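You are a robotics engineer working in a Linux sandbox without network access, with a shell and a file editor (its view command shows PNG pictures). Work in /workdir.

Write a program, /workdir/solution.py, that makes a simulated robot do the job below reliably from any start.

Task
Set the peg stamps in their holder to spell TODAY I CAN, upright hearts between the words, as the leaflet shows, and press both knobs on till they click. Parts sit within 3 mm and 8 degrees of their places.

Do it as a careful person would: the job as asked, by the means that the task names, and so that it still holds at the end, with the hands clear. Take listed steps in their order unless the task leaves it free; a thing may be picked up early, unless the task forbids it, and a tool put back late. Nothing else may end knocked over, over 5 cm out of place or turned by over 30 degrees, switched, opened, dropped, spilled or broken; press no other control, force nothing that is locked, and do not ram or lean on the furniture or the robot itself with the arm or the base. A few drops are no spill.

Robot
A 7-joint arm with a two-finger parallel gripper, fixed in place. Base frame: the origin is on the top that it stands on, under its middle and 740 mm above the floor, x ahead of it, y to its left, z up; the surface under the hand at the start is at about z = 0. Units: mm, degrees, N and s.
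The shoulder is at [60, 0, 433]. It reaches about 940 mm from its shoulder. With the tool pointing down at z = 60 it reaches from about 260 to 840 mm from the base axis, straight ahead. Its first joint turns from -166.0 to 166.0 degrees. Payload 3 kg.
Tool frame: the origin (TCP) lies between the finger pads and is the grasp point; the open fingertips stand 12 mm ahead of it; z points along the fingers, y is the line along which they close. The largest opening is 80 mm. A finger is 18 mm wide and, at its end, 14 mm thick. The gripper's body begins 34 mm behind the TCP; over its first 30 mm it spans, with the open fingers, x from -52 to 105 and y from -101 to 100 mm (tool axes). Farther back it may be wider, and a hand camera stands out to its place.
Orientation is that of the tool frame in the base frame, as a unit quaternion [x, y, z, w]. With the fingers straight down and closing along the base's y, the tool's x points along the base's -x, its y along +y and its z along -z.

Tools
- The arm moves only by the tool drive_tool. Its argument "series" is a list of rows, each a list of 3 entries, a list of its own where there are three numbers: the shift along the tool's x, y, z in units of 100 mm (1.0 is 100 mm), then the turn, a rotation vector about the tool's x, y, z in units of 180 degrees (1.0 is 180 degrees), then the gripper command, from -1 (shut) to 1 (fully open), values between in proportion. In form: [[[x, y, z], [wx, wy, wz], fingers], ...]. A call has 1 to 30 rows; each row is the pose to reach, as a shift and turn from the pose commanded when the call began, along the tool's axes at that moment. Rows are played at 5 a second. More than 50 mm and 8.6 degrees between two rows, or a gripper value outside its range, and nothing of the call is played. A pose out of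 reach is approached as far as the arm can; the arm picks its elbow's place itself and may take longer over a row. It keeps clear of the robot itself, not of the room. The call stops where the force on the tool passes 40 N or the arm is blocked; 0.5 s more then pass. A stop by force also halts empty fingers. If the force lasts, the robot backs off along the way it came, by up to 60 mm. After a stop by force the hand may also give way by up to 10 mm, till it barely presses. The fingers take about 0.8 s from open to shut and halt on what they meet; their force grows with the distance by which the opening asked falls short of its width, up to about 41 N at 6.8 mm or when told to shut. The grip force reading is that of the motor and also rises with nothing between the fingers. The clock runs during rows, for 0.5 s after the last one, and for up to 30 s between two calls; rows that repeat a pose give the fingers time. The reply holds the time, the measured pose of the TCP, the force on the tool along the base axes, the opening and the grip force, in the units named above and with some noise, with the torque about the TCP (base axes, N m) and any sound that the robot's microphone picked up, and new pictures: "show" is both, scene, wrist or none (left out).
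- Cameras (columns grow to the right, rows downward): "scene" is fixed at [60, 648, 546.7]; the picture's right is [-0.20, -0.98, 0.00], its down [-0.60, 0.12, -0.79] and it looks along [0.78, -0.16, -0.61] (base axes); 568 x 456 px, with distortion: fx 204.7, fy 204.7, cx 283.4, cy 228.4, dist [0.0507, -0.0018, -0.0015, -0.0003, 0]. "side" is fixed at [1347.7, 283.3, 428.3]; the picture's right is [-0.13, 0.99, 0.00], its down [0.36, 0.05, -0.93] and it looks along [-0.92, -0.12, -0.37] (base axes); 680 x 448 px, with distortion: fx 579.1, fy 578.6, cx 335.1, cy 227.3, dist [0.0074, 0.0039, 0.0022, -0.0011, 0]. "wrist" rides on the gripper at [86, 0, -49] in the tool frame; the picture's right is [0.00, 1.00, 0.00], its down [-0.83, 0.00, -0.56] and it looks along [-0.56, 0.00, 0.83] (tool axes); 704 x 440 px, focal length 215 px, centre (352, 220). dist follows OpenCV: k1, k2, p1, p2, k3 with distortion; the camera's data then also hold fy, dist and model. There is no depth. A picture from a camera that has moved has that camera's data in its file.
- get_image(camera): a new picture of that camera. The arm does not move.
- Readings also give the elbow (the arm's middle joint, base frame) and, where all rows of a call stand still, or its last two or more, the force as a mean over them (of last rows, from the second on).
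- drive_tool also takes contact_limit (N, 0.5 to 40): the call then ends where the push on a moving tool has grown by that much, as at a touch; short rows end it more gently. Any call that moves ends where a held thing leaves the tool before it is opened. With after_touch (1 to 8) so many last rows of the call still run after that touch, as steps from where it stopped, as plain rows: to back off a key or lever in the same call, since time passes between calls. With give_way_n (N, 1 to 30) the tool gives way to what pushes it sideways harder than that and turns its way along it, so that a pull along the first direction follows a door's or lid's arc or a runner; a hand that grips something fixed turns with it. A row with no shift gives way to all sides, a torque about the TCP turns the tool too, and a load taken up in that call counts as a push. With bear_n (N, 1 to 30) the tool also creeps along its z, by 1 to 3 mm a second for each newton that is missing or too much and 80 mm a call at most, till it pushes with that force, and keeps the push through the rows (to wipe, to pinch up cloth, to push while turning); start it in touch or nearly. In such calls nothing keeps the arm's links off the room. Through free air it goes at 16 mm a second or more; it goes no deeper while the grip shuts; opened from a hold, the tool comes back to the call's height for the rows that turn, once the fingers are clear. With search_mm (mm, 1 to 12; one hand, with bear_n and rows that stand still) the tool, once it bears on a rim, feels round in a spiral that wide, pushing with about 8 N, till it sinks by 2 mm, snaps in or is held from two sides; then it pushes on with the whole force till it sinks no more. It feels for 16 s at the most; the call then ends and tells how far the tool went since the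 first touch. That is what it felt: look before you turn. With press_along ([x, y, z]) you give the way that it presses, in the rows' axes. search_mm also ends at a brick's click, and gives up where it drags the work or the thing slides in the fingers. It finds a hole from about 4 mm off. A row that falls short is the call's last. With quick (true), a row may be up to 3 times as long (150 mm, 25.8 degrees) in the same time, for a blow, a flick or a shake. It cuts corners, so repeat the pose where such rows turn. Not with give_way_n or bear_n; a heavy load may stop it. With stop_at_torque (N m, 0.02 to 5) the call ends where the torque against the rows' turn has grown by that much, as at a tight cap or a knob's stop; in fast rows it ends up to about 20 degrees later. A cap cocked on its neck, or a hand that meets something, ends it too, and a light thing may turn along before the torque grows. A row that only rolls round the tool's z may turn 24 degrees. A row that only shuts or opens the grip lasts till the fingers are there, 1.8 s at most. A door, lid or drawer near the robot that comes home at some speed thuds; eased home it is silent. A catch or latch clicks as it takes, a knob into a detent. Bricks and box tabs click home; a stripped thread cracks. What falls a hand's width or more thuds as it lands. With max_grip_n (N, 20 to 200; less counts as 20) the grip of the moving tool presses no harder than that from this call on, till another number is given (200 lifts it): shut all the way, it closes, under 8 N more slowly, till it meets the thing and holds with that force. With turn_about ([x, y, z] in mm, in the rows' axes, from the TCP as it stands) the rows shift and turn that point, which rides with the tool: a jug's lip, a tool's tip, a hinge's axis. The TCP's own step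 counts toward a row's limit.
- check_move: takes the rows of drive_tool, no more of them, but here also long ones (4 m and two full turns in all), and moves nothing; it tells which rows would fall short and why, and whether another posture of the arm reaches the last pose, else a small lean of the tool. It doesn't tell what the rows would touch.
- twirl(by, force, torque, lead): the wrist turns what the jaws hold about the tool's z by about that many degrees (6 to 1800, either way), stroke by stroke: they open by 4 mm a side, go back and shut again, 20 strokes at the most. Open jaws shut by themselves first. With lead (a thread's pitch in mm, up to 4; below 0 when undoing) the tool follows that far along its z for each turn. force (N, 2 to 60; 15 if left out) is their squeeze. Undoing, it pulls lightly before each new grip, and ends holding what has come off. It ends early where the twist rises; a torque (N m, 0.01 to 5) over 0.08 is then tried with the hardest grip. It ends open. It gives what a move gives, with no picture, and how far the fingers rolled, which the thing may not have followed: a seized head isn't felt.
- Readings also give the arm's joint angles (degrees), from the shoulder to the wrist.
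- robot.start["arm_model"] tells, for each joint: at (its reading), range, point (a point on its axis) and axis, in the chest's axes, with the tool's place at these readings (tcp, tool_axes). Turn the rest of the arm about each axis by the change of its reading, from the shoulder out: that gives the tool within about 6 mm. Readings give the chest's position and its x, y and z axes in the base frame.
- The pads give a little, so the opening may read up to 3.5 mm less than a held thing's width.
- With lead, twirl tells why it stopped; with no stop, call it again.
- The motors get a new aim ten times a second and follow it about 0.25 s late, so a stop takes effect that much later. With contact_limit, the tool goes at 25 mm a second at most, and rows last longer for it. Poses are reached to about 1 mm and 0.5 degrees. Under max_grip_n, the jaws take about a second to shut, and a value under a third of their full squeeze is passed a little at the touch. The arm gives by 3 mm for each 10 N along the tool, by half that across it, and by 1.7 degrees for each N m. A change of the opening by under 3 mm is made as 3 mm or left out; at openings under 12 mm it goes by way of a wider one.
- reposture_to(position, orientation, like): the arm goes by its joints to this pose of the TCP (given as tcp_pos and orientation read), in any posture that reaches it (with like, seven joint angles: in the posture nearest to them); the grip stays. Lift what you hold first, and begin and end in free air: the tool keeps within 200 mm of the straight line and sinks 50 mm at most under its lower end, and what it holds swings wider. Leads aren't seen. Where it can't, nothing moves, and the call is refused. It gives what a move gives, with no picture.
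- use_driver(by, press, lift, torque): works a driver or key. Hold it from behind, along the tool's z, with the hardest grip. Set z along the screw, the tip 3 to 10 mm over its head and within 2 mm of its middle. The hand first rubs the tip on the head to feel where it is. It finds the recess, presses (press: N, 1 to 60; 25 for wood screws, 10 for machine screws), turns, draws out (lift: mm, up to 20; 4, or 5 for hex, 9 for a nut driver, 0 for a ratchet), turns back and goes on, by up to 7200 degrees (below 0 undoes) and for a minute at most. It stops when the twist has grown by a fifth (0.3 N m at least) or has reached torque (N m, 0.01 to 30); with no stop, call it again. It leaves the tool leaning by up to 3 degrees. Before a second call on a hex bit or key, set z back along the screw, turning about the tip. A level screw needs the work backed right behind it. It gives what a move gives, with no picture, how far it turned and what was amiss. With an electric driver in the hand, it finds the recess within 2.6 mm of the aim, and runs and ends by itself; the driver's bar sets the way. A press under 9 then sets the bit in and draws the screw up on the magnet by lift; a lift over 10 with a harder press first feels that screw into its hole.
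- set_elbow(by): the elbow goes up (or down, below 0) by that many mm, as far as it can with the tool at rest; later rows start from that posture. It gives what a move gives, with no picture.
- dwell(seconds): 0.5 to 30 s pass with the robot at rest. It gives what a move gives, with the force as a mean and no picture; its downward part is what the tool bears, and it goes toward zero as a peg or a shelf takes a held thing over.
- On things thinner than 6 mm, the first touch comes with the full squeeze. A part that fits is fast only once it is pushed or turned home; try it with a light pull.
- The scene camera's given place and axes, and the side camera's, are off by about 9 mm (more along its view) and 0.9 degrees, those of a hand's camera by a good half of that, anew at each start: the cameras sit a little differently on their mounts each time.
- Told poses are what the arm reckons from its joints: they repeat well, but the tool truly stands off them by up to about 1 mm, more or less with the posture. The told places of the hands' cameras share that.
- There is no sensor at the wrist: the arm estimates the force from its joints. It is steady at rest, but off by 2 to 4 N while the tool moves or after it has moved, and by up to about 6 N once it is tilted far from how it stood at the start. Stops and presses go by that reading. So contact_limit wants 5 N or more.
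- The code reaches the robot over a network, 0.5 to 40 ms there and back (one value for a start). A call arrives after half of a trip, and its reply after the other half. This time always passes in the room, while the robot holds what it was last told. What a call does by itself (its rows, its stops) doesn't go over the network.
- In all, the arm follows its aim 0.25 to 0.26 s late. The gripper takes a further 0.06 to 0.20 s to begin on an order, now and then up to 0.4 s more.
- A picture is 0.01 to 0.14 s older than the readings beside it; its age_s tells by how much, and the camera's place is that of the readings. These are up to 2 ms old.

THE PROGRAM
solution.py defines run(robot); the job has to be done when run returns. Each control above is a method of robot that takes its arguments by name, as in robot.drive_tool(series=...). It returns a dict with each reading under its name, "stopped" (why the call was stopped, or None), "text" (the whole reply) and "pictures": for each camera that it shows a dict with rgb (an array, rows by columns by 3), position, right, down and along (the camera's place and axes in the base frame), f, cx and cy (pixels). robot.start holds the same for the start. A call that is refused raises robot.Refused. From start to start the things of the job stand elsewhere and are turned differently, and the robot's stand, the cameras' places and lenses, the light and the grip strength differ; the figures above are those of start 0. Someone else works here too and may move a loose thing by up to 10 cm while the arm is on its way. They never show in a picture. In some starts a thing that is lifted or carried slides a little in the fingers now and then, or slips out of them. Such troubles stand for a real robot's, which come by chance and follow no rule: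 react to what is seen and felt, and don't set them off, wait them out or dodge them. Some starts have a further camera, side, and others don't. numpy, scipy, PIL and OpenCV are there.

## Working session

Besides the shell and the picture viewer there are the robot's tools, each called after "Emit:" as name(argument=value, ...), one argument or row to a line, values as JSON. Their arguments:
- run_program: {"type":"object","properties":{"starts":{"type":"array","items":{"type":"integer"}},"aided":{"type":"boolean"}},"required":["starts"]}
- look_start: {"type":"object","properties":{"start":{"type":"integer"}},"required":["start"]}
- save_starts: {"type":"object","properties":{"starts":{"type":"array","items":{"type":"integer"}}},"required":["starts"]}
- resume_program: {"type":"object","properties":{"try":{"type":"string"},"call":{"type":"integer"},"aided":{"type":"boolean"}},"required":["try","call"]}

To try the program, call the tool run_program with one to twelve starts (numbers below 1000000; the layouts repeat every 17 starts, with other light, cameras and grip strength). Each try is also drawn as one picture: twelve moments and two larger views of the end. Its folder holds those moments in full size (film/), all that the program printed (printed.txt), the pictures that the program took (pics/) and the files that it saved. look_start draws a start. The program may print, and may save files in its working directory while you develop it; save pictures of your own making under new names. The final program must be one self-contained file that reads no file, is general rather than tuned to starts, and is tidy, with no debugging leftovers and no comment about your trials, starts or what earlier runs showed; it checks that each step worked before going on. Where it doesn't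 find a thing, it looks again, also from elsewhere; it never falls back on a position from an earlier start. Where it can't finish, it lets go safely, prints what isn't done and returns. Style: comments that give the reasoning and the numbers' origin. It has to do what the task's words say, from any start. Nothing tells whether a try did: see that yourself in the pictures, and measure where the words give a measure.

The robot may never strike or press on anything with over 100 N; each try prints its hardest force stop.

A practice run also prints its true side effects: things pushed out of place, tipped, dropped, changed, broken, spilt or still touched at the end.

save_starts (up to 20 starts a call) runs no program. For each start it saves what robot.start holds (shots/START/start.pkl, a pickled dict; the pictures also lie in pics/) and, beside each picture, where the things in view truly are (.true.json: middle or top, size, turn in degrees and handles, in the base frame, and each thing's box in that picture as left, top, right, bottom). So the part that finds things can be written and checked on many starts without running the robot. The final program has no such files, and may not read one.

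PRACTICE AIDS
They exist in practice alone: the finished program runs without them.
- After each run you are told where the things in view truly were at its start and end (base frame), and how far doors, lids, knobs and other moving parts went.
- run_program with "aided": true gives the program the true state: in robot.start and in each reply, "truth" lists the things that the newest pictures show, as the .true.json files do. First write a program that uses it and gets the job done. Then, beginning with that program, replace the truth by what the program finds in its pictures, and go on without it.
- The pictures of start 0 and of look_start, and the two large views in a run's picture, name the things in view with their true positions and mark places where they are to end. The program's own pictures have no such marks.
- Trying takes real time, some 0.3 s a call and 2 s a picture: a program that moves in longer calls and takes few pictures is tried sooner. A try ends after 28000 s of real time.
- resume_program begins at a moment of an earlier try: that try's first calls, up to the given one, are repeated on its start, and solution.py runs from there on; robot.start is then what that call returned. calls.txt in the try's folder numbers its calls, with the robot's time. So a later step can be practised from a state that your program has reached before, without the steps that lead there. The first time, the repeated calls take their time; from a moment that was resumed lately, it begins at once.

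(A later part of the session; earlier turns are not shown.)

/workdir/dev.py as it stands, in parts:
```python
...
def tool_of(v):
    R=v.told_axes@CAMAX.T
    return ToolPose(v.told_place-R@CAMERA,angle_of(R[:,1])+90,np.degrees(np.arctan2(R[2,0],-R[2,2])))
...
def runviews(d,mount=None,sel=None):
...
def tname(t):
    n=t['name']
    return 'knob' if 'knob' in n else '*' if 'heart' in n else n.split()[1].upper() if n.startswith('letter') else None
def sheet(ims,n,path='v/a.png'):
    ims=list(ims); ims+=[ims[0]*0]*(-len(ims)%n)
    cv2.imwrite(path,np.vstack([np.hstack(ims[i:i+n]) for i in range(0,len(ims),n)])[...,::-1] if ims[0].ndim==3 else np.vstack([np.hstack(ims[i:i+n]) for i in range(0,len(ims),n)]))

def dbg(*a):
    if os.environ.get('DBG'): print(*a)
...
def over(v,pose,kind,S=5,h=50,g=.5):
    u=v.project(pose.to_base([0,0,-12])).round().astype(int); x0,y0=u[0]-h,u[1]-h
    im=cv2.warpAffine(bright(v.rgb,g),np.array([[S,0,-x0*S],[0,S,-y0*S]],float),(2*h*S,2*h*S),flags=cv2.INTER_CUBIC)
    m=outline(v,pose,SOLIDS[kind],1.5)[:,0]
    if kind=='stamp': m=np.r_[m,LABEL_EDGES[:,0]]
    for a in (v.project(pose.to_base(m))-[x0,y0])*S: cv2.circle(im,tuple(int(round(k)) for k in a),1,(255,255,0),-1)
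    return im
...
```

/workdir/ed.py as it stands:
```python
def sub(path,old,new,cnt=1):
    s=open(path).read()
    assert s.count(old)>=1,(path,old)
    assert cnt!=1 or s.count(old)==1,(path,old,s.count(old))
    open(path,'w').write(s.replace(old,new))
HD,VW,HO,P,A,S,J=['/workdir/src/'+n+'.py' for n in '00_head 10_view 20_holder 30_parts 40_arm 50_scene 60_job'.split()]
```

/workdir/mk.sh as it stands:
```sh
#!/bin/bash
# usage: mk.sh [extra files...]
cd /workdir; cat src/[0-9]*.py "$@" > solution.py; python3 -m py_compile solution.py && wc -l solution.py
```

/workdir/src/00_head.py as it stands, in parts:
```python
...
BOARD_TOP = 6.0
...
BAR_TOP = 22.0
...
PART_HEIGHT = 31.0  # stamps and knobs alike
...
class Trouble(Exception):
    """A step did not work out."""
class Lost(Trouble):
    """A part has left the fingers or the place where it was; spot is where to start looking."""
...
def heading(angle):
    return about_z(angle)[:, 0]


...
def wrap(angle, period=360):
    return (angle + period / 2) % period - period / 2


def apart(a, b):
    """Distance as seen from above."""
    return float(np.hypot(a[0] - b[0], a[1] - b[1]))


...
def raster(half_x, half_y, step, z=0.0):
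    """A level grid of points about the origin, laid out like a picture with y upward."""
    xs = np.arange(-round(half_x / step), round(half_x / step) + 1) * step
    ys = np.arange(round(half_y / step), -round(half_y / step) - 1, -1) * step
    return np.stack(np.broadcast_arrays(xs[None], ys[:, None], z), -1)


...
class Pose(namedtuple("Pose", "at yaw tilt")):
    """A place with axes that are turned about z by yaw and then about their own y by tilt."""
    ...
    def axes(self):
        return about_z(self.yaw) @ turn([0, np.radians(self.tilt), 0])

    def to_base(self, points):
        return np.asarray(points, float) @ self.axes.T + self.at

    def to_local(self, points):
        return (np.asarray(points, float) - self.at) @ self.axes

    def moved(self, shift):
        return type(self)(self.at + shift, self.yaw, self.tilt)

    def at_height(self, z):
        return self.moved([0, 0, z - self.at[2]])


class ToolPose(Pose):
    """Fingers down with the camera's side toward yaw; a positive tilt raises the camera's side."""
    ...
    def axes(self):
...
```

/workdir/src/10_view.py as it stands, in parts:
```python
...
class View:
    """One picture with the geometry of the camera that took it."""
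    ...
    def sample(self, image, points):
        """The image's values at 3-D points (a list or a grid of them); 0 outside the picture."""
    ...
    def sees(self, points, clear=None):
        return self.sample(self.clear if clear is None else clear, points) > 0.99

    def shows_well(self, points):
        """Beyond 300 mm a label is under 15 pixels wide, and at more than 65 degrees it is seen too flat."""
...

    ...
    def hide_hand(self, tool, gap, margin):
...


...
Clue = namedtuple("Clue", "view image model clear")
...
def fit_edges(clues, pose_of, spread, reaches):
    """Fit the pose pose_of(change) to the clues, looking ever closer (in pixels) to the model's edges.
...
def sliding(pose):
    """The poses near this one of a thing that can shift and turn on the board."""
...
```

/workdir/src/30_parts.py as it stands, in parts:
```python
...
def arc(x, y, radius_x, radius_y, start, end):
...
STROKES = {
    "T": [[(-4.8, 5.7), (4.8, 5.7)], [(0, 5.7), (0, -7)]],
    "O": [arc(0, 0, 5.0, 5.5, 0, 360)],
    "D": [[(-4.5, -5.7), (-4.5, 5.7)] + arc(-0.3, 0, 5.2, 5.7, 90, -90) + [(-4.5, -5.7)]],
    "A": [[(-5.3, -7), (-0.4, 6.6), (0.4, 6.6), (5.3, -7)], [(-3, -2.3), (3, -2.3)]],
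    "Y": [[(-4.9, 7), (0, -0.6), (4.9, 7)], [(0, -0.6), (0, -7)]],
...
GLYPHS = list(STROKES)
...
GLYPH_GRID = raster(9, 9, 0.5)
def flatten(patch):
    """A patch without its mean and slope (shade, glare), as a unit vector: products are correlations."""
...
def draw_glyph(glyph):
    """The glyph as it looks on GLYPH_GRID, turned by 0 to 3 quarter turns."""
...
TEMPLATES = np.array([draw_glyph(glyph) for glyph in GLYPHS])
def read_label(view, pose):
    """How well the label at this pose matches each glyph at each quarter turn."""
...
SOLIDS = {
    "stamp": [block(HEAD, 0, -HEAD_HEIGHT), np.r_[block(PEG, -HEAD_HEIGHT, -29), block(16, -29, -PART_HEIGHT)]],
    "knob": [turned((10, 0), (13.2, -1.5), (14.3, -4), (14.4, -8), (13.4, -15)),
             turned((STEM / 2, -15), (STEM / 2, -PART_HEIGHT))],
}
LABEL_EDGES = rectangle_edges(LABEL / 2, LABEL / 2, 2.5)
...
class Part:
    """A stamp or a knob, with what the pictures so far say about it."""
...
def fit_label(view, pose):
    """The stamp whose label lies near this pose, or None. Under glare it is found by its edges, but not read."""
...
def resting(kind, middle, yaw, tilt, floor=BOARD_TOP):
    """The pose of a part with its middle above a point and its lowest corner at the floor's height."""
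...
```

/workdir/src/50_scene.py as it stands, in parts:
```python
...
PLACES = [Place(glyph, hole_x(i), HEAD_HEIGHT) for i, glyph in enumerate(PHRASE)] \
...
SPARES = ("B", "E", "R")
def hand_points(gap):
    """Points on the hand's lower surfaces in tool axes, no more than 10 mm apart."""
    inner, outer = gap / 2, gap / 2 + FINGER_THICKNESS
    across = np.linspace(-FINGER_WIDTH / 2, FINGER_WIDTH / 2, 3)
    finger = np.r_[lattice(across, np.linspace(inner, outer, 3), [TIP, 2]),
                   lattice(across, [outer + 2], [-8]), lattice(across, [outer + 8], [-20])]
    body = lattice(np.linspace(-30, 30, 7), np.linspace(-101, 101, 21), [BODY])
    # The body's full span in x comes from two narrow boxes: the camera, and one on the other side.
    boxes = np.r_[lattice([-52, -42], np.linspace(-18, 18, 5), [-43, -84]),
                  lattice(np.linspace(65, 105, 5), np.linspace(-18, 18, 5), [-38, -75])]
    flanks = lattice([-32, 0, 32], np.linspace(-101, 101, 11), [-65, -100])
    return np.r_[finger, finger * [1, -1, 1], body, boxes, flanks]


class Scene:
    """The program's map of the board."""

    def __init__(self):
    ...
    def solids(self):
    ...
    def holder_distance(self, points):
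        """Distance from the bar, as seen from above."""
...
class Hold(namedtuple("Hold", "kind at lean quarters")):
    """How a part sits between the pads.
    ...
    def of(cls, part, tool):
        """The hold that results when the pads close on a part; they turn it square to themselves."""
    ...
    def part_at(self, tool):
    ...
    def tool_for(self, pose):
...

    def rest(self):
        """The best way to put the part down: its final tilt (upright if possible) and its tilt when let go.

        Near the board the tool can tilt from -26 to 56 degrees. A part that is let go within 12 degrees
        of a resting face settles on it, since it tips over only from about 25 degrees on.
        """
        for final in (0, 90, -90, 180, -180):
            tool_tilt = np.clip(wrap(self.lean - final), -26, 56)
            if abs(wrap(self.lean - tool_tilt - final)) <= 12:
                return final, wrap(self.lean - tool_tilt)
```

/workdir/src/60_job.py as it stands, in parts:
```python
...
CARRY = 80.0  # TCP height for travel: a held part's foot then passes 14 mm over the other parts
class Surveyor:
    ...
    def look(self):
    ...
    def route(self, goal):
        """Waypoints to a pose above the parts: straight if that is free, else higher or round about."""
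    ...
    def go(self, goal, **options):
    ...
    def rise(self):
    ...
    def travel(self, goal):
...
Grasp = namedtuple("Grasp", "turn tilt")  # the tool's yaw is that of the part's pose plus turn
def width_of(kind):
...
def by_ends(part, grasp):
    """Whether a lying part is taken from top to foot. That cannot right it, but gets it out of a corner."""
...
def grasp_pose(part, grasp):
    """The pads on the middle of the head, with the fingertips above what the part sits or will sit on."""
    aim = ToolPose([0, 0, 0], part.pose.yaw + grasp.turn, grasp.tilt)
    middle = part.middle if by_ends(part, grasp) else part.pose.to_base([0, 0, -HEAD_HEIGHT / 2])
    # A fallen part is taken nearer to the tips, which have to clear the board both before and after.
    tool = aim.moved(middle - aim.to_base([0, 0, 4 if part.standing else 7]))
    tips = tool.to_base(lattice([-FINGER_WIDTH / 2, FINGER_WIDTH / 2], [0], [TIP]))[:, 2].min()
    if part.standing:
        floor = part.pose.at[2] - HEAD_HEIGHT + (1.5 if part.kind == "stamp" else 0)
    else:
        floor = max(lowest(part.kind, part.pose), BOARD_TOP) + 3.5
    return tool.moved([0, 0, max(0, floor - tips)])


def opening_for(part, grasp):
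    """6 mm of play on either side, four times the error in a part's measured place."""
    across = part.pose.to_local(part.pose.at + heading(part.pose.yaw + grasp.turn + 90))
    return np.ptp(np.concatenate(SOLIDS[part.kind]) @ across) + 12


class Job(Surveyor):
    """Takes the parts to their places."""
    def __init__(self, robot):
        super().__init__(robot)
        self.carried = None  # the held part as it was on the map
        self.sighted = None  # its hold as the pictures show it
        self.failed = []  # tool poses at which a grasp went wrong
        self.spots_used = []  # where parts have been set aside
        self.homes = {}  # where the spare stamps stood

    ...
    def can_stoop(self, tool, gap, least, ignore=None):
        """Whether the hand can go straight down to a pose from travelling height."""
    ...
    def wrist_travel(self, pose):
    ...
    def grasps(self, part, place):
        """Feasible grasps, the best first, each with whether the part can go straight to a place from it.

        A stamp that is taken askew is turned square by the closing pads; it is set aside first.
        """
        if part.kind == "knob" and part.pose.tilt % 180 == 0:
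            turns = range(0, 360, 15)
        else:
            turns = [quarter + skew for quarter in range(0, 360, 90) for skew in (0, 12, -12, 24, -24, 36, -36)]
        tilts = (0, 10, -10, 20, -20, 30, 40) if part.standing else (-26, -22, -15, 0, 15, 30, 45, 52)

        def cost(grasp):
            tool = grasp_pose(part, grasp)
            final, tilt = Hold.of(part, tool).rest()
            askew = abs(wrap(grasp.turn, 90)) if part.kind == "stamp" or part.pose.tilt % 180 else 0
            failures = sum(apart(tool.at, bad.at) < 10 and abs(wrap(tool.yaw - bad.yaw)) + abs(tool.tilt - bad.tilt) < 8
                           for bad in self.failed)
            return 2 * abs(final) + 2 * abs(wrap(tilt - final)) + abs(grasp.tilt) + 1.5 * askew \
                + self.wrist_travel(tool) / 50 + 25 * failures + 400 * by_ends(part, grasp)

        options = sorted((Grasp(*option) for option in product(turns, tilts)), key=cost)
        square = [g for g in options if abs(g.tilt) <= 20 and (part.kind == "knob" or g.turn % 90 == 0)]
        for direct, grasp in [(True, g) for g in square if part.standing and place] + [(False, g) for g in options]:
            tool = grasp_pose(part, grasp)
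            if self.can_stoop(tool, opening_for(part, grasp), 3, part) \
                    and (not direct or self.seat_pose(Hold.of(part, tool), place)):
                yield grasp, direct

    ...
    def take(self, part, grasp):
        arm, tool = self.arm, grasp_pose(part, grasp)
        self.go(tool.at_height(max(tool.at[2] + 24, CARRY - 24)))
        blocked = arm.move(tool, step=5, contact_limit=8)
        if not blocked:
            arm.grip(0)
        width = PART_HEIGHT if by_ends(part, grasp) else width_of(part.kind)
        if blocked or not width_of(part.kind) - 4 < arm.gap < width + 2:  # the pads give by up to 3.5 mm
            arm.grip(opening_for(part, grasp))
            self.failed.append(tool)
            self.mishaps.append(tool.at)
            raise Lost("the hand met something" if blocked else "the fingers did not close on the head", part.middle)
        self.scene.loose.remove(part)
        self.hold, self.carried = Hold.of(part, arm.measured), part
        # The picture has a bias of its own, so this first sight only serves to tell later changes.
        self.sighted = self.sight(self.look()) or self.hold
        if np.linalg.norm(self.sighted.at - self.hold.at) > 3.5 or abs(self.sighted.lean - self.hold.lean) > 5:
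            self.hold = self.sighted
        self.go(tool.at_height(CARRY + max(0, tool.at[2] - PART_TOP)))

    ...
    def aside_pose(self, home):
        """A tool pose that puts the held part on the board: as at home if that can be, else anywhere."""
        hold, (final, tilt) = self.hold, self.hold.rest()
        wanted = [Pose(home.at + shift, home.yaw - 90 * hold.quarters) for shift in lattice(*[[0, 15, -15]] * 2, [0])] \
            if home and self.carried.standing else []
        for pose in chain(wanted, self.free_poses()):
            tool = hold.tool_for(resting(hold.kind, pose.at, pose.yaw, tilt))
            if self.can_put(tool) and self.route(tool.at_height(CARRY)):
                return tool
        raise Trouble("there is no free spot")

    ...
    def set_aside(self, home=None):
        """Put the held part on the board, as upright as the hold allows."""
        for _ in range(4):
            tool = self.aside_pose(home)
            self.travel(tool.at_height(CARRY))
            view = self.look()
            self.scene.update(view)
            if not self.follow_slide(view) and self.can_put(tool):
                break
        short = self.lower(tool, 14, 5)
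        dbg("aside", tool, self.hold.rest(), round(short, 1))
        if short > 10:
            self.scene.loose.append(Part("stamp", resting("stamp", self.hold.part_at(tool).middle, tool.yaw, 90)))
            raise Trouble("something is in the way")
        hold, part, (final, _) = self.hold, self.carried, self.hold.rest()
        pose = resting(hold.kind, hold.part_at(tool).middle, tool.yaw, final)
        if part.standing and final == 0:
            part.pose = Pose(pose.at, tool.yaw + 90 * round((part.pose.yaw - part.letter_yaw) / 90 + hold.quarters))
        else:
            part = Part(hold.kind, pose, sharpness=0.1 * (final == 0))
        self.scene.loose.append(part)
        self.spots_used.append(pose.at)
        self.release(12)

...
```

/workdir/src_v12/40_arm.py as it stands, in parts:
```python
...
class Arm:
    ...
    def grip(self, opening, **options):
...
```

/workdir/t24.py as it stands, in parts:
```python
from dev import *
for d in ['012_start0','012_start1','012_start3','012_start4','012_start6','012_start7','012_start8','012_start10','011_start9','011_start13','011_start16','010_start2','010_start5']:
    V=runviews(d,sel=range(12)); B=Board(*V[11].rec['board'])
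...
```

```bash
cd /workdir; cat > t28.py <<'E'
from dev import *
out=[]
for d in sorted(os.listdir('runs')):
    if d[:3] not in ('010','011','012','013'): continue
    F=sorted(glob.glob(f'runs/{d}/v*.pkl'))
    if not F: continue
    last=pickle.load(open(F[-1],'rb'))
    for i,f in enumerate(F[:110]):
        r=pickle.load(open(f,'rb'))
        if i<9 or not r['truth']: continue
        v=None
        for t in r['truth']:
            if tname(t)=='O' and t['tilt']<4:
                if v is None:
                    v=View(r['pic'],last['mount'],last['gains']); v.hide_hand(tool_of(v),r['gap'],2)
                c=np.array(t['centre']); pose=Pose(c+[0,0,15.5],t['yaw'])
                if pose.at[2]>42 or not v.shows_well(pose.at): continue
                p=fit_label(v,pose)
                if p is None or not p.votes.any(): continue
                m=read_label(v,p.pose)
                big=v.sample(v.rgb[...,1].copy(),p.pose.to_base(raster(11,11,.25)))
                out.append(dict(d=d,i=i,sh=p.sharpness,m=m,patch=v.sample(v.green,p.pose.to_base(GLYPH_GRID)),big=big,eye=p.pose.to_local(v.place),t=t,f=v.focal))
pickle.dump(out,open('O.pkl','wb'))
print(len(out)); print(out[0]['t'])
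E
time python3 t28.py
```

```text
305
{'name': 'letter o stamp', 'centre': [787.0, 105.0, 22.0], 'size': [23.0, 23.0, 31.0], 'yaw': -178.0, 'tilt': 0, 'foot_top_z': [6.0, 37.0]}
real	0m28.654s
user	0m25.915s
sys	0m1.253s
```

```bash
cd /workdir; cat > t29.py <<'E'
from dev import *
O=pickle.load(open('O.pkl','rb'))
k=GLYPHS.index('O')
for lo,hi in ((0,.7),(.7,1),(1,1.4),(1.4,2),(2,9)):
    s=[o for o in O if lo<=o['sh']<hi]
    d=np.array([o['m'][k,[0,2]].max()-o['m'][k,[1,3]].max() for o in s])
    if len(s): print(lo,hi,len(s),'margin',np.percentile(d,[0,5,25,50,100]).round(3).tolist(),'neg',(d<0).sum(),'match',np.median([o['m'][k].max() for o in s]).round(2), 'wrong glyph',sum(o['m'].max(1).argmax()!=k for o in s))
s=sorted(O,key=lambda o:-o['sh'])[:16]
ims=[cv2.resize(((o['big']-o['big'].min())/np.ptp(o['big'])*255).astype('u1'),None,fx=2,fy=2) for o in s]
mean=np.mean([(o['big']-o['big'].mean())/o['big'].std() for o in O if o['sh']>1.3],0)
ims+= [cv2.resize(((mean-mean.min())/np.ptp(mean)*255).astype('u1'),None,fx=2,fy=2)]
t=TEMPLATES[k,0].reshape(37,37); t=np.pad(t,4,mode='edge'); ims+=[cv2.resize(((t-t.min())/np.ptp(t)*255).astype('u1'),ims[0].shape)]
sheet(ims,6)
for o in O:
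    d=o['m'][k,[0,2]].max()-o['m'][k,[1,3]].max()
    if d<0.01: print(o['d'],o['i'],round(o['sh'],2),round(d,3),o['m'][k].max().round(2),o['eye'].round())
E
python3 t29.py
```

```text
0 0.7 29 margin [-0.0, 0.009, 0.016, 0.022, 0.032] neg 1 match 0.92 wrong glyph 0
0.7 1 58 margin [-0.007, 0.008, 0.023, 0.028, 0.04] neg 1 match 0.96 wrong glyph 0
1 1.4 136 margin [-0.008, 0.022, 0.03, 0.034, 0.045] neg 1 match 0.97 wrong glyph 0
1.4 2 49 margin [0.029, 0.029, 0.035, 0.036, 0.047] neg 0 match 0.97 wrong glyph 0
2 9 33 margin [0.004, 0.016, 0.031, 0.037, 0.053] neg 0 match 0.94 wrong glyph 0
010_start2 73 0.98 0.009 0.78 [ 92. -75. 172.]
010_start2 79 0.98 0.005 0.75 [ 93. -74. 172.]
010_start2 87 0.84 -0.007 0.65 [191. -80. 172.]
010_start2 97 0.98 0.004 0.75 [ 93. -74. 172.]
010_start5 26 0.69 -0.0 0.73 [140.  -2.  74.]
012_start1 30 2.85 0.004 0.71 [-24.  -3.  82.]
012_start7 33 0.74 0.01 0.91 [154.   6.  83.]
012_start7 37 0.62 0.008 0.86 [180.   5.  84.]
013_start11 20 1.27 -0.008 0.85 [-88.   5.  90.]
013_start14 51 0.5 0.01 0.88 [227.  10. 111.]
```

View /workdir/v/a.png

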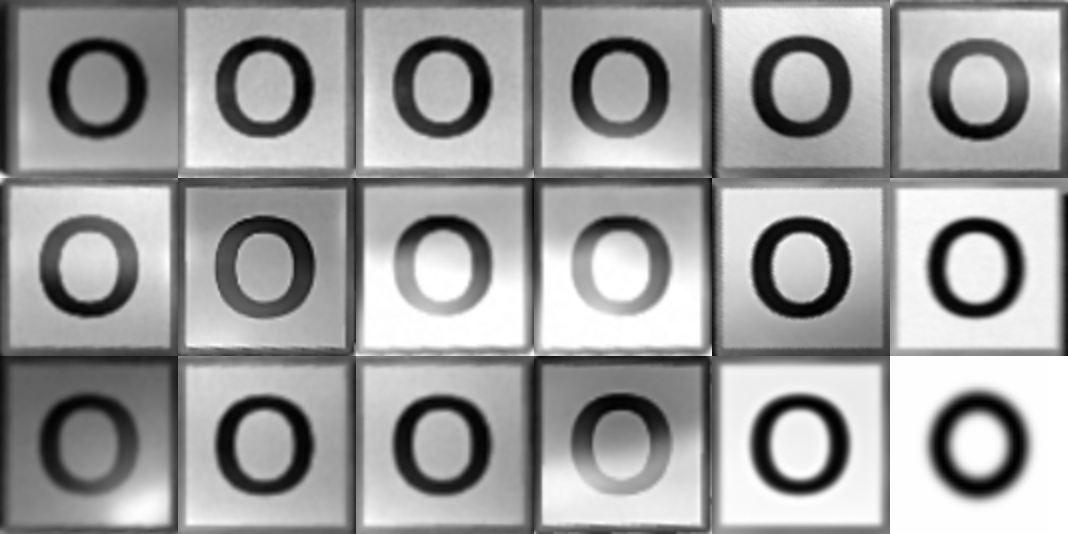

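```bash
cd /workdir; cat > t30.py <<'E'
from dev import *
O=pickle.load(open('O.pkl','rb'))
X=np.array([flatten(o['patch']) for o in O])
def ev(name,strokes):
    STROKES['O']=strokes; T=np.array(draw_glyph('O')); m=X@T.T
    d=m[:,[0,2]].max(1)-m[:,[1,3]].max(1)
    print(name,'margin',np.percentile(d,[0,1,5,25,50,100]).round(3).tolist(),'neg',(d<0).sum(),'match',np.median(m.max(1)).round(3),'z',round(d.mean()/d.std(),2))
ev('old',[arc(0,0,5,5.5,0,360)])
for rx,ry,dx in product((4.7,4.85,5.0),(5.3,5.45),(0,.2,.4,.6)):
    ev((rx,ry,dx),[arc(0,0,rx+s*dx,ry,0,360) for s in (1,-1)])
E
python3 t30.py
```

```text
old margin [-0.008, 0.004, 0.016, 0.027, 0.033, 0.053] neg 3 match 0.963 z 3.57
(4.7, 5.3, 0) margin [-0.007, 0.008, 0.016, 0.031, 0.037, 0.061] neg 1 match 0.934 z 3.56
(4.7, 5.3, 0.2) margin [0.009, 0.018, 0.026, 0.035, 0.039, 0.055] neg 0 match 0.936 z 6.01
(4.7, 5.3, 0.4) margin [0.008, 0.013, 0.03, 0.037, 0.039, 0.051] neg 0 match 0.931 z 6.79
(4.7, 5.3, 0.6) margin [-0.002, 0.009, 0.027, 0.036, 0.039, 0.057] neg 1 match 0.919 z 5.7
(4.7, 5.45, 0) margin [-0.011, 0.011, 0.019, 0.037, 0.044, 0.072] neg 1 match 0.941 z 3.69
(4.7, 5.45, 0.2) margin [0.009, 0.019, 0.03, 0.041, 0.046, 0.064] neg 0 match 0.943 z 5.66
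(4.7, 5.45, 0.4) margin [0.009, 0.014, 0.032, 0.042, 0.045, 0.059] neg 0 match 0.936 z 6.37
(4.7, 5.45, 0.6) margin [0.004, 0.013, 0.034, 0.043, 0.046, 0.062] neg 0 match 0.925 z 6.5
(4.85, 5.3, 0) margin [-0.007, 0.008, 0.013, 0.024, 0.029, 0.046] neg 1 match 0.949 z 3.81
(4.85, 5.3, 0.2) margin [0.009, 0.012, 0.023, 0.03, 0.033, 0.044] neg 0 match 0.951 z 6.46
(4.85, 5.3, 0.4) margin [0.001, 0.005, 0.025, 0.033, 0.035, 0.05] neg 0 match 0.943 z 5.73
(4.85, 5.3, 0.6) margin [-0.008, 0.002, 0.023, 0.033, 0.037, 0.058] neg 3 match 0.928 z 4.71
(4.85, 5.45, 0) margin [-0.009, 0.01, 0.017, 0.03, 0.037, 0.061] neg 2 match 0.954 z 3.77
(4.85, 5.45, 0.2) margin [0.001, 0.009, 0.022, 0.034, 0.039, 0.052] neg 0 match 0.955 z 4.97
(4.85, 5.45, 0.4) margin [0.0, 0.009, 0.027, 0.038, 0.041, 0.058] neg 0 match 0.946 z 5.36
(4.85, 5.45, 0.6) margin [-0.002, 0.002, 0.029, 0.039, 0.042, 0.065] neg 3 match 0.931 z 5.14
(5.0, 5.3, 0) margin [-0.005, 0.003, 0.009, 0.015, 0.019, 0.03] neg 2 match 0.959 z 3.62
(5.0, 5.3, 0.2) margin [-0.001, 0.002, 0.014, 0.022, 0.025, 0.034] neg 2 match 0.957 z 4.76
(5.0, 5.3, 0.4) margin [-0.007, -0.004, 0.017, 0.026, 0.028, 0.047] neg 4 match 0.948 z 4.22
(5.0, 5.3, 0.6) margin [-0.013, -0.0, 0.018, 0.028, 0.032, 0.055] neg 4 match 0.933 z 3.69
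(5.0, 5.45, 0) margin [-0.006, 0.007, 0.012, 0.022, 0.027, 0.042] neg 2 match 0.964 z 3.92
(5.0, 5.45, 0.2) margin [0.001, 0.006, 0.018, 0.029, 0.032, 0.042] neg 0 match 0.961 z 5.04
(5.0, 5.45, 0.4) margin [-0.005, 0.003, 0.022, 0.033, 0.036, 0.055] neg 2 match 0.951 z 4.68
(5.0, 5.45, 0.6) margin [-0.008, -0.001, 0.023, 0.035, 0.038, 0.061] neg 4 match 0.935 z 4.36
```

```bash
cd /workdir; python3 - <<'E'
from ed import *
sub(P,'''    "O": [arc(0, 0, 5.0, 5.5, 0, 360)],
''','''    "O": [arc(0, 0, 4.5, 5.4, 0, 360), arc(0, 0, 5.1, 5.4, 0, 360)],  # its thick sides tell it from a quarter turn
''')
E
cat > t31.py <<'E'
from dev import *
O=pickle.load(open('O.pkl','rb'))
X=np.array([flatten(o['patch']) for o in O]); M=np.einsum('gqk,nk->ngq',TEMPLATES,X); k=GLYPHS.index('O')
d=M[:,k,[0,2]].max(1)-M[:,k,[1,3]].max(1); print(np.percentile(d,[0,1,5,50]).round(3).tolist())
e=M[:,k].max(1)-np.delete(M,k,1).max((1,2)); print(np.percentile(e,[0,1,5,50]).round(3).tolist())
ims=[]
for d,i in (('012_start4',21),('012_start6',52),('013_start11',20)):
    v=runviews(d,sel=[i])[i]; r=v.rec; H=Pose(*r['holder']); tool=tool_of(v)
    v.hide_hand(tool,r['gap'],2)
    pl=min(PLACES,key=lambda p:apart(H.to_base([p.x,0,0]),tool.at)); pose=Pose(H.to_base([pl.x,0,pl.z]),H.yaw)
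    p2,share=fit_edges([Clue(v, v.blue, LABEL_EDGES, v.clear)], sliding(pose), [3, 3, 10], (3, 2, 1.5))
    m=read_label(v,p2)
    print(d,pl,p2.at-pose.at,p2.yaw-pose.yaw,share,m.max(),GLYPHS[m.max(1).argmax()],v.sees(p2.to_base(raster(10,10,10))))
    ims.append(over(v,p2,'stamp',S=3,h=70))
sheet(ims,3)
E
python3 t31.py
```

```text
[0.006, 0.011, 0.027, 0.042]
[-0.033, 0.001, 0.047, 0.078]
012_start4 Place(name='O', x=-100.0, z=16.0) [-0.18 -0.07  0.  ] 0.7669719291179149 0.7777777777777778 0.4913346635747962 C [[ True  True  True]
 [ True  True  True]
 [ True  True  True]]
012_start6 Place(name='I', x=25.0, z=16.0) [ 1.38 -0.94  0.  ] 0.4550179063643043 0.75 0.4815954931120976 * [[ True  True  True]
 [ True  True  True]
 [ True  True  True]]
013_start11 Place(name='O', x=-100.0, z=16.0) [ 0.01 -0.18  0.  ] 0.31726112255282146 1.0 0.8513911197050587 O [[ True  True  True]
 [ True  True  True]
 [ True  True  True]]
```

View /workdir/v/a.png

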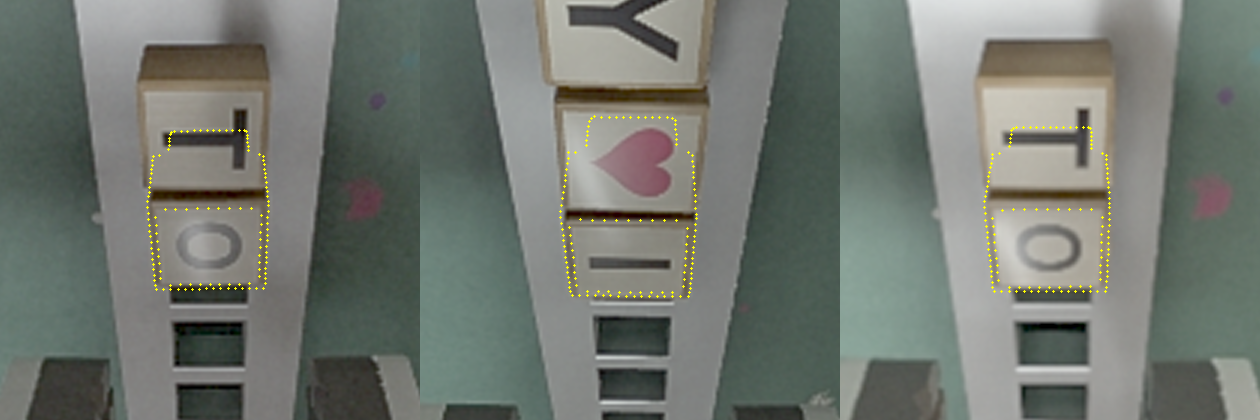

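```bash
cd /workdir; cat > t30.py <<'E'
from dev import *
O=pickle.load(open('O.pkl','rb')); k=GLYPHS.index('O')
X=np.array([flatten(o['patch']) for o in O]); M=np.einsum('gqk,nk->ngq',TEMPLATES,X); oth=np.delete(M,k,1).max((1,2))
def ev(name,strokes):
    STROKES['O']=strokes; T=np.array(draw_glyph('O')); m=X@T.T
    d=m[:,[0,2]].max(1)-m[:,[1,3]].max(1); e=m.max(1)-oth
    print(name,'margin',np.percentile(d,[0,1,5,50]).round(3).tolist(),'neg',(d<0).sum(),'other',np.percentile(e,[0,1,5,50]).round(3).tolist(),(e<0).sum(),np.maximum(m.max(1),oth)[e<0].round(2).tolist())
ev('old',[arc(0,0,5,5.5,0,360)])
for a,b,ry in ((4.5,5.1,5.4),(4.65,5.05,5.35),(4.7,5.1,5.4),(4.7,5.2,5.4),(4.6,5.1,5.4),(4.6,5.0,5.4)):
    ev((a,b,ry),[arc(0,0,r,ry,0,360) for r in (a,b)])
E
python3 t30.py
```

```text
old margin [-0.008, 0.004, 0.016, 0.033] neg 3 other [0.008, 0.026, 0.045, 0.091] 0 []
(4.5, 5.1, 5.4) margin [0.006, 0.011, 0.027, 0.042] neg 0 other [-0.033, 0.001, 0.047, 0.078] 4 [0.8, 0.8, 0.83, 0.82]
(4.65, 5.05, 5.35) margin [0.008, 0.011, 0.023, 0.034] neg 0 other [-0.026, 0.007, 0.045, 0.081] 2 [0.8, 0.83]
(4.7, 5.1, 5.4) margin [0.003, 0.004, 0.021, 0.037] neg 0 other [-0.018, 0.017, 0.049, 0.086] 2 [0.8, 0.83]
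(4.7, 5.2, 5.4) margin [0.0, 0.006, 0.02, 0.035] neg 0 other [-0.02, 0.016, 0.051, 0.086] 2 [0.8, 0.83]
(4.6, 5.1, 5.4) margin [0.006, 0.01, 0.025, 0.039] neg 0 other [-0.024, 0.009, 0.049, 0.083] 2 [0.8, 0.83]
(4.6, 5.0, 5.4) margin [0.007, 0.011, 0.026, 0.041] neg 0 other [-0.025, 0.006, 0.044, 0.08] 2 [0.8, 0.83]
```

```bash
cd /workdir; python3 - <<'E'
from ed import *
sub(P,'arc(0, 0, 4.5, 5.4, 0, 360)','arc(0, 0, 4.6, 5.4, 0, 360)')
s=open(S).read()
i=s.index('    def rest(self):')
s=s[:i]+'''    def resting_tilt(self):
        """The part's tilt at which it is best let go: upright if possible, and with the hand clear of the board.

        Near the board the tool can tilt from -26 to 56 degrees.
        """
        tool, tool_tilts = ToolPose([0, 0, 0], 0), np.arange(-26, 57)
        up = np.array([np.sin(np.radians(tool_tilts)), 0 * tool_tilts, -np.cos(np.radians(tool_tilts))])
        load = tool.to_local(np.concatenate(self.part_at(tool).solids()))
        fouled = (CLOSED_HAND @ up).min(0) < (load @ up).min(0) + 2
        tilts = wrap(self.lean - tool_tilts)
        return tilts[np.argmin(unrest(tilts) + 1000 * fouled)]


def settled(tilt):
    """The tilt at which a part comes to rest when let go.

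    It tips off its foot from about 25 degrees on and off its head from about 40; half of that is safe.
    """
    return np.sign(tilt) * np.select([abs(tilt) <= 12, abs(tilt) < 160], [0, 90], 180)


def unrest(tilt):
    """The turning still to do if a part is let go at this tilt, plus the angle through which it falls."""
    return abs(settled(tilt)) + abs(tilt - settled(tilt))
'''
s=s.replace('''    return np.r_[finger, finger * [1, -1, 1], body, boxes, flanks]

''','''    return np.r_[finger, finger * [1, -1, 1], body, boxes, flanks]


CLOSED_HAND = hand_points(0)

''')
open(S,'w').write(s)

sub(J,'''            final, tilt = Hold.of(part, tool).rest()
''','')
sub(J,'''            return 2 * abs(final) + 2 * abs(wrap(tilt - final)) + abs(grasp.tilt) + 1.5 * askew \\
                + self.wrist_travel(tool) / 50 + 25 * failures + 400 * by_ends(part, grasp)
''','''            return 2 * unrest(Hold.of(part, tool).resting_tilt()) + abs(grasp.tilt) \\
                + askew * (1.5 if part.standing else 4) + self.wrist_travel(tool) / 50 \\
                + 40 * failures + 400 * by_ends(part, grasp)
''')
sub(J,'''        A stamp that is taken askew is turned square by the closing pads; it is set aside first.
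''','''        A stamp that is taken askew is set aside first. The closing pads turn it square if it stands;
        if it lies, they may hold it askew.
''')
sub(J,'''        width = PART_HEIGHT if by_ends(part, grasp) else width_of(part.kind)
        if blocked or not width_of(part.kind) - 4 < arm.gap < width + 2:  # the pads give by up to 3.5 mm
''','''        widest = width_of(part.kind) if part.standing else width_across(part, grasp)
        if blocked or not width_of(part.kind) - 4 < arm.gap < widest + 2:  # the pads give by up to 3.5 mm
''')
sub(J,'''def opening_for(part, grasp):
    """6 mm of play on either side, four times the error in a part's measured place."""
    across = part.pose.to_local(part.pose.at + heading(part.pose.yaw + grasp.turn + 90))
    return np.ptp(np.concatenate(SOLIDS[part.kind]) @ across) + 12
''','''def width_across(part, grasp):
    across = part.pose.to_local(part.pose.at + heading(part.pose.yaw + grasp.turn + 90))
    return np.ptp(np.concatenate(SOLIDS[part.kind]) @ across)


def opening_for(part, grasp):
    """6 mm of play on either side, four times the error in a part's measured place."""
    return width_across(part, grasp) + 12
''')
sub(J,'''        hold, (final, tilt) = self.hold, self.hold.rest()
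''','''        hold, tilt = self.hold, self.hold.resting_tilt()
''')
sub(J,'''                return tool
        raise Trouble("there is no free spot")
''','''                return tool
        self.failed.append(self.taken_at)
        return self.taken_at
''')
sub(J,'''        """A tool pose that puts the held part on the board: as at home if that can be, else anywhere."""
''','''        """A tool pose that puts the held part on the board: as at home, else anywhere, else back where it was."""
''')
sub(J,'''        dbg("aside", tool, self.hold.rest(), round(short, 1))
''','''        dbg("aside", tool, self.hold.resting_tilt(), round(short, 1))
''')
sub(J,'''        hold, part, (final, _) = self.hold, self.carried, self.hold.rest()
''','''        hold, part, final = self.hold, self.carried, settled(wrap(self.hold.lean - tool.tilt))
''')
sub(J,'''        self.sighted = None  # its hold as the pictures show it
''','''        self.taken_at = None  # the tool's pose when it was taken
        self.sighted = None  # its hold as the pictures show it
''')
sub(J,'''        self.hold, self.carried = Hold.of(part, arm.measured), part
''','''        self.hold, self.carried, self.taken_at = Hold.of(part, arm.measured), part, tool
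''')
E
cat > t32.py <<'E'
from dev import *
import time
for kind,tilt in product(('stamp','knob'),(0,70,90,110,180)):
    part=Part(kind,resting(kind,[500,0,0],0,tilt),sharpness=float(tilt==0))
    for turn_ in (0,180):
        row=[]
        for gt in ((0,10,-20,40) if tilt==0 else (-26,-22,-15,0,15,30,45,52)):
            h=Hold.of(part,grasp_pose(part,Grasp(turn_,gt))); r=h.resting_tilt()
            row.append((gt,int(round(r)),int(settled(r)),int(round(wrap(h.lean-r)))))
        print(kind,tilt,turn_,row)
t=time.time()
for i in range(224): Hold.of(part,grasp_pose(part,Grasp(0,0))).resting_tilt()
print(time.time()-t)
E
python3 t32.py
```

```text
stamp 0 0 [(0, 0, 0, 0), (10, 0, 0, 10), (-20, 0, 0, -20), (40, 0, 0, 40)]
stamp 0 180 [(0, 0, 0, 0), (10, 0, 0, 10), (-20, 0, 0, -20), (40, 0, 0, 40)]
stamp 70 0 [(-26, 0, 0, 44), (-22, 0, 0, 48), (-15, 0, 0, 55), (0, 90, 90, -20), (15, 90, 90, -5), (30, 90, 90, 10), (45, 90, 90, 25), (52, 90, 90, 32)]
stamp 70 180 [(-26, -90, -90, -6), (-22, -90, -90, -2), (-15, -90, -90, 5), (0, -90, -90, 20), (15, -90, -90, 35), (30, -86, -90, 46), (45, 0, 0, -25), (52, 0, 0, -18)]
stamp 90 0 [(-26, 8, 0, 56), (-22, 12, 0, 56), (-15, 90, 90, -15), (0, 90, 90, 0), (15, 90, 90, 15), (30, 90, 90, 30), (45, 90, 90, 45), (52, 90, 90, 52)]
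stamp 90 180 [(-26, -90, -90, -26), (-22, -90, -90, -22), (-15, -90, -90, -15), (0, -90, -90, 0), (15, -90, -90, 15), (30, -90, -90, 30), (45, -90, -90, 45), (52, -12, 0, -26)]
stamp 110 0 [(-26, 90, 90, -6), (-22, 90, 90, -2), (-15, 90, 90, 5), (0, 90, 90, 20), (15, 90, 90, 35), (30, 94, 90, 46), (45, 103, 90, 52), (52, 109, 90, 53)]
stamp 110 180 [(-26, -110, -90, -26), (-22, -106, -90, -26), (-15, -99, -90, -26), (0, -90, -90, -20), (15, -90, -90, -5), (30, -90, -90, 10), (45, -90, -90, 25), (52, -90, -90, 32)]
stamp 180 0 [(-26, 101, 90, 53), (-22, 105, 90, 53), (-15, 112, 90, 53), (0, 127, 90, 53), (15, -139, -90, -26), (30, -124, -90, -26), (45, -109, -90, -26), (52, -102, -90, -26)]
stamp 180 180 [(-26, 101, 90, 53), (-22, 105, 90, 53), (-15, 112, 90, 53), (0, 127, 90, 53), (15, -139, -90, -26), (30, -124, -90, -26), (45, -109, -90, -26), (52, -102, -90, -26)]
knob 0 0 [(0, 0, 0, 0), (10, 0, 0, 10), (-20, 0, 0, -20), (40, 0, 0, 40)]
knob 0 180 [(0, 0, 0, 0), (10, 0, 0, 10), (-20, 0, 0, -20), (40, 0, 0, 40)]
knob 70 0 [(-26, 0, 0, 44), (-22, 0, 0, 48), (-15, 0, 0, 55), (0, 90, 90, -20), (15, 90, 90, -5), (30, 90, 90, 10), (45, 90, 90, 25), (52, 90, 90, 32)]
knob 70 180 [(-26, -90, -90, -6), (-22, -90, -90, -2), (-15, -90, -90, 5), (0, -90, -90, 20), (15, -90, -90, 35), (30, -90, -90, 50), (45, 0, 0, -25), (52, 0, 0, -18)]
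knob 90 0 [(-26, 8, 0, 56), (-22, 12, 0, 56), (-15, 90, 90, -15), (0, 90, 90, 0), (15, 90, 90, 15), (30, 90, 90, 30), (45, 90, 90, 45), (52, 90, 90, 52)]
knob 90 180 [(-26, -90, -90, -26), (-22, -90, -90, -22), (-15, -90, -90, -15), (0, -90, -90, 0), (15, -90, -90, 15), (30, -90, -90, 30), (45, -90, -90, 45), (52, -12, 0, -26)]
knob 110 0 [(-26, 90, 90, -6), (-22, 90, 90, -2), (-15, 90, 90, 5), (0, 90, 90, 20), (15, 90, 90, 35), (30, 90, 90, 50), (45, 101, 90, 54), (52, 108, 90, 54)]
knob 110 180 [(-26, -110, -90, -26), (-22, -106, -90, -26), (-15, -99, -90, -26), (0, -90, -90, -20), (15, -90, -90, -5), (30, -90, -90, 10), (45, -90, -90, 25), (52, -90, -90, 32)]
knob 180 0 [(-26, 100, 90, 54), (-22, 104, 90, 54), (-15, 111, 90, 54), (0, 126, 90, 54), (15, -139, -90, -26), (30, -124, -90, -26), (45, -109, -90, -26), (52, -102, -90, -26)]
knob 180 180 [(-26, 100, 90, 54), (-22, 104, 90, 54), (-15, 111, 90, 54), (0, 126, 90, 54), (15, -139, -90, -26), (30, -124, -90, -26), (45, -109, -90, -26), (52, -102, -90, -26)]
0.09783101081848145
```

```bash
cd /workdir; python3 - <<'E'
from ed import *
sub(S,'''        fouled = (CLOSED_HAND @ up).min(0) < (load @ up).min(0) + 2
        tilts = wrap(self.lean - tool_tilts)
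        return tilts[np.argmin(unrest(tilts) + 1000 * fouled)]
''','''        hand_height = (CLOSED_HAND @ up).min(0) - (load @ up).min(0)
        tilts = wrap(self.lean - tool_tilts)
        return tilts[np.argmin(unrest(tilts) + np.interp(hand_height, [2, 2.5, 6], [1000, 15, 0]))]
''')
E
python3 t32.py | grep -v ' 110 '
```

```text
stamp 0 0 [(0, 0, 0, 0), (10, 0, 0, 10), (-20, 0, 0, -20), (40, 0, 0, 40)]
stamp 0 180 [(0, 0, 0, 0), (10, 0, 0, 10), (-20, 0, 0, -20), (40, 0, 0, 40)]
stamp 70 0 [(-26, 0, 0, 44), (-22, 0, 0, 48), (-15, 0, 0, 55), (0, 81, 90, -11), (15, 89, 90, -4), (30, 93, 90, 7), (45, 99, 90, 16), (52, 91, 90, 31)]
stamp 70 180 [(-26, -91, -90, -5), (-22, -90, -90, -2), (-15, -89, -90, 4), (0, -81, -90, 11), (15, -75, -90, 20), (30, -72, -90, 32), (45, 0, 0, -25), (52, 0, 0, -18)]
stamp 90 0 [(-26, 8, 0, 56), (-22, 12, 0, 56), (-15, 84, 90, -9), (0, 90, 90, 0), (15, 96, 90, 9), (30, 90, 90, 30), (45, 90, 90, 45), (52, 90, 90, 52)]
stamp 90 180 [(-26, -97, -90, -19), (-22, -100, -90, -12), (-15, -96, -90, -9), (0, -90, -90, 0), (15, -84, -90, 9), (30, -90, -90, 30), (45, -90, -90, 45), (52, -12, 0, -26)]
stamp 180 0 [(-26, 102, 90, 52), (-22, 106, 90, 52), (-15, 113, 90, 52), (0, 128, 90, 52), (15, -139, -90, -26), (30, -124, -90, -26), (45, -109, -90, -26), (52, -103, -90, -25)]
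stamp 180 180 [(-26, 102, 90, 52), (-22, 106, 90, 52), (-15, 113, 90, 52), (0, 128, 90, 52), (15, -139, -90, -26), (30, -124, -90, -26), (45, -109, -90, -26), (52, -103, -90, -25)]
knob 0 0 [(0, 0, 0, 0), (10, 0, 0, 10), (-20, 0, 0, -20), (40, 0, 0, 40)]
knob 0 180 [(0, 0, 0, 0), (10, 0, 0, 10), (-20, 0, 0, -20), (40, 0, 0, 40)]
knob 70 0 [(-26, 0, 0, 44), (-22, 0, 0, 48), (-15, 0, 0, 55), (0, 90, 90, -20), (15, 90, 90, -5), (30, 90, 90, 10), (45, 90, 90, 25), (52, 90, 90, 32)]
knob 70 180 [(-26, -90, -90, -6), (-22, -90, -90, -2), (-15, -90, -90, 5), (0, -90, -90, 20), (15, -90, -90, 35), (30, -90, -90, 50), (45, 0, 0, -25), (52, 0, 0, -18)]
knob 90 0 [(-26, 8, 0, 56), (-22, 12, 0, 56), (-15, 90, 90, -15), (0, 90, 90, 0), (15, 90, 90, 15), (30, 90, 90, 30), (45, 90, 90, 45), (52, 90, 90, 52)]
knob 90 180 [(-26, -90, -90, -26), (-22, -90, -90, -22), (-15, -90, -90, -15), (0, -90, -90, 0), (15, -90, -90, 15), (30, -90, -90, 30), (45, -90, -90, 45), (52, -12, 0, -26)]
knob 180 0 [(-26, 102, 90, 52), (-22, 106, 90, 52), (-15, 113, 90, 52), (0, 128, 90, 52), (15, -139, -90, -26), (30, -124, -90, -26), (45, -109, -90, -26), (52, -102, -90, -26)]
knob 180 180 [(-26, 102, 90, 52), (-22, 106, 90, 52), (-15, 113, 90, 52), (0, 128, 90, 52), (15, -139, -90, -26), (30, -124, -90, -26), (45, -109, -90, -26), (52, -102, -90, -26)]
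0.1294717788696289
```

```bash
cd /workdir; python3 - <<'E'
from ed import *
sub(S,'''        hand_height = (CLOSED_HAND @ up).min(0) - (load @ up).min(0)
        tilts = wrap(self.lean - tool_tilts)
        return tilts[np.argmin(unrest(tilts) + np.interp(hand_height, [2, 2.5, 6], [1000, 15, 0]))]
''','''        fouled = (CLOSED_HAND @ up).min(0) < (load @ up).min(0) + 3
        tilts = wrap(self.lean - tool_tilts)
        return tilts[np.argmin(unrest(tilts) + 1000 * fouled)]
''')
E
python3 t32.py | grep  'stamp 90\|stamp 180 0'
cat > drop.py <<'E'

# ---- development only: put parts down badly
_take=Job.take; _DONE=set()
SCEN={0:(40,-35,40,14),1:(-40,-5,40,16),2:(0,195,-26,25),4:'spare',6:(100,-45,50,30),8:(-60,100,50,20),11:(110,-50,50,20),12:(0,-100,45,25)}
def _t(self,part,grasp):
    _take(self,part,grasp)
    k=len(self.scene.filled)
    if k in _DONE or k not in SCEN or not part.standing: return
    _DONE.add(k); B=self.scene.board
    rng=np.random.default_rng(int(abs(B.at[0]*10))+k)
    if SCEN[k]=='spare':
        sp=min((p for p in self.scene.loose if p.name in SPARES),key=lambda p:abs(B.to_local(p.middle)[1]))
        d=np.sign(-B.to_local(sp.middle)[1])*B.axes[:,1]
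        # sweep the held part through the spare's head
        for yaw in rng.uniform(0,360,60):
            a=self.hold.tool_for(resting(self.hold.kind,sp.middle-40*d,yaw,0,BOARD_TOP+24)); b=a.moved(45*d)
            if self.can_stoop(a,35,1) and self.can_stoop(b,35,1,sp) and self.route(a.at_height(CARRY+10)): break
        else: dbg('FORCED none',k); return
        self.travel(a.at_height(CARRY+10)); self.go(a); self.go(b); self.arm.grip(50); self.hold=None; self.mishaps.append(b.at)
        self.rise(); v=self.look()
        dbg('FORCED spare',sp.name,[(t['name'],t['centre'],t['yaw'],t['tilt']) for t in v.truth if apart(t['centre'],b.at)<70])
        raise Lost('forced',b.at)
    x,y,tilt,h=SCEN[k]; at=B.to_base([x,y,0])
    floor=BAR_TOP if self.scene.holder_distance(at)<12 else B.floor(at)
    if y>170: B.foot=np.maximum(B.foot,215)
    for yaw,tilt in [(a,t) for t in (tilt,30,-26) for a in rng.uniform(0,360,40)]:
        tool=self.hold.tool_for(resting(self.hold.kind,at,yaw,self.hold.lean-tilt,floor+h))
        if self.can_stoop(tool,35,1) and self.route(tool.at_height(CARRY+10)): break
    else: dbg('FORCED none',k); return
    self.travel(tool.at_height(CARRY+10)); self.go(tool)
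    self.arm.grip(50); self.hold=None; self.mishaps.append(tool.at)
    self.rise(); v=self.look()
    t=min(v.truth,key=lambda t:apart(t['centre'],at)+1000*('stamp holder' in t['name'] or 'board' in t['name']))
    dbg('FORCED',k,t['name'],t['centre'],B.to_local(t['centre']).round(),t['yaw'],t['tilt'])
    raise Lost('forced',tool.at)
Job.take=_t
E
./mk.sh dbg.py
```

```text
stamp 90 0 [(-26, 8, 0, 56), (-22, 12, 0, 56), (-15, 90, 90, -15), (0, 90, 90, 0), (15, 90, 90, 15), (30, 90, 90, 30), (45, 90, 90, 45), (52, 90, 90, 52)]
stamp 90 180 [(-26, -90, -90, -26), (-22, -90, -90, -22), (-15, -90, -90, -15), (0, -90, -90, 0), (15, -90, -90, 15), (30, -90, -90, 30), (45, -90, -90, 45), (52, -12, 0, -26)]
stamp 180 0 [(-26, 102, 90, 52), (-22, 106, 90, 52), (-15, 112, 90, 53), (0, 128, 90, 52), (15, -139, -90, -26), (30, -124, -90, -26), (45, -109, -90, -26), (52, -102, -90, -26)]
1831 solution.py
```

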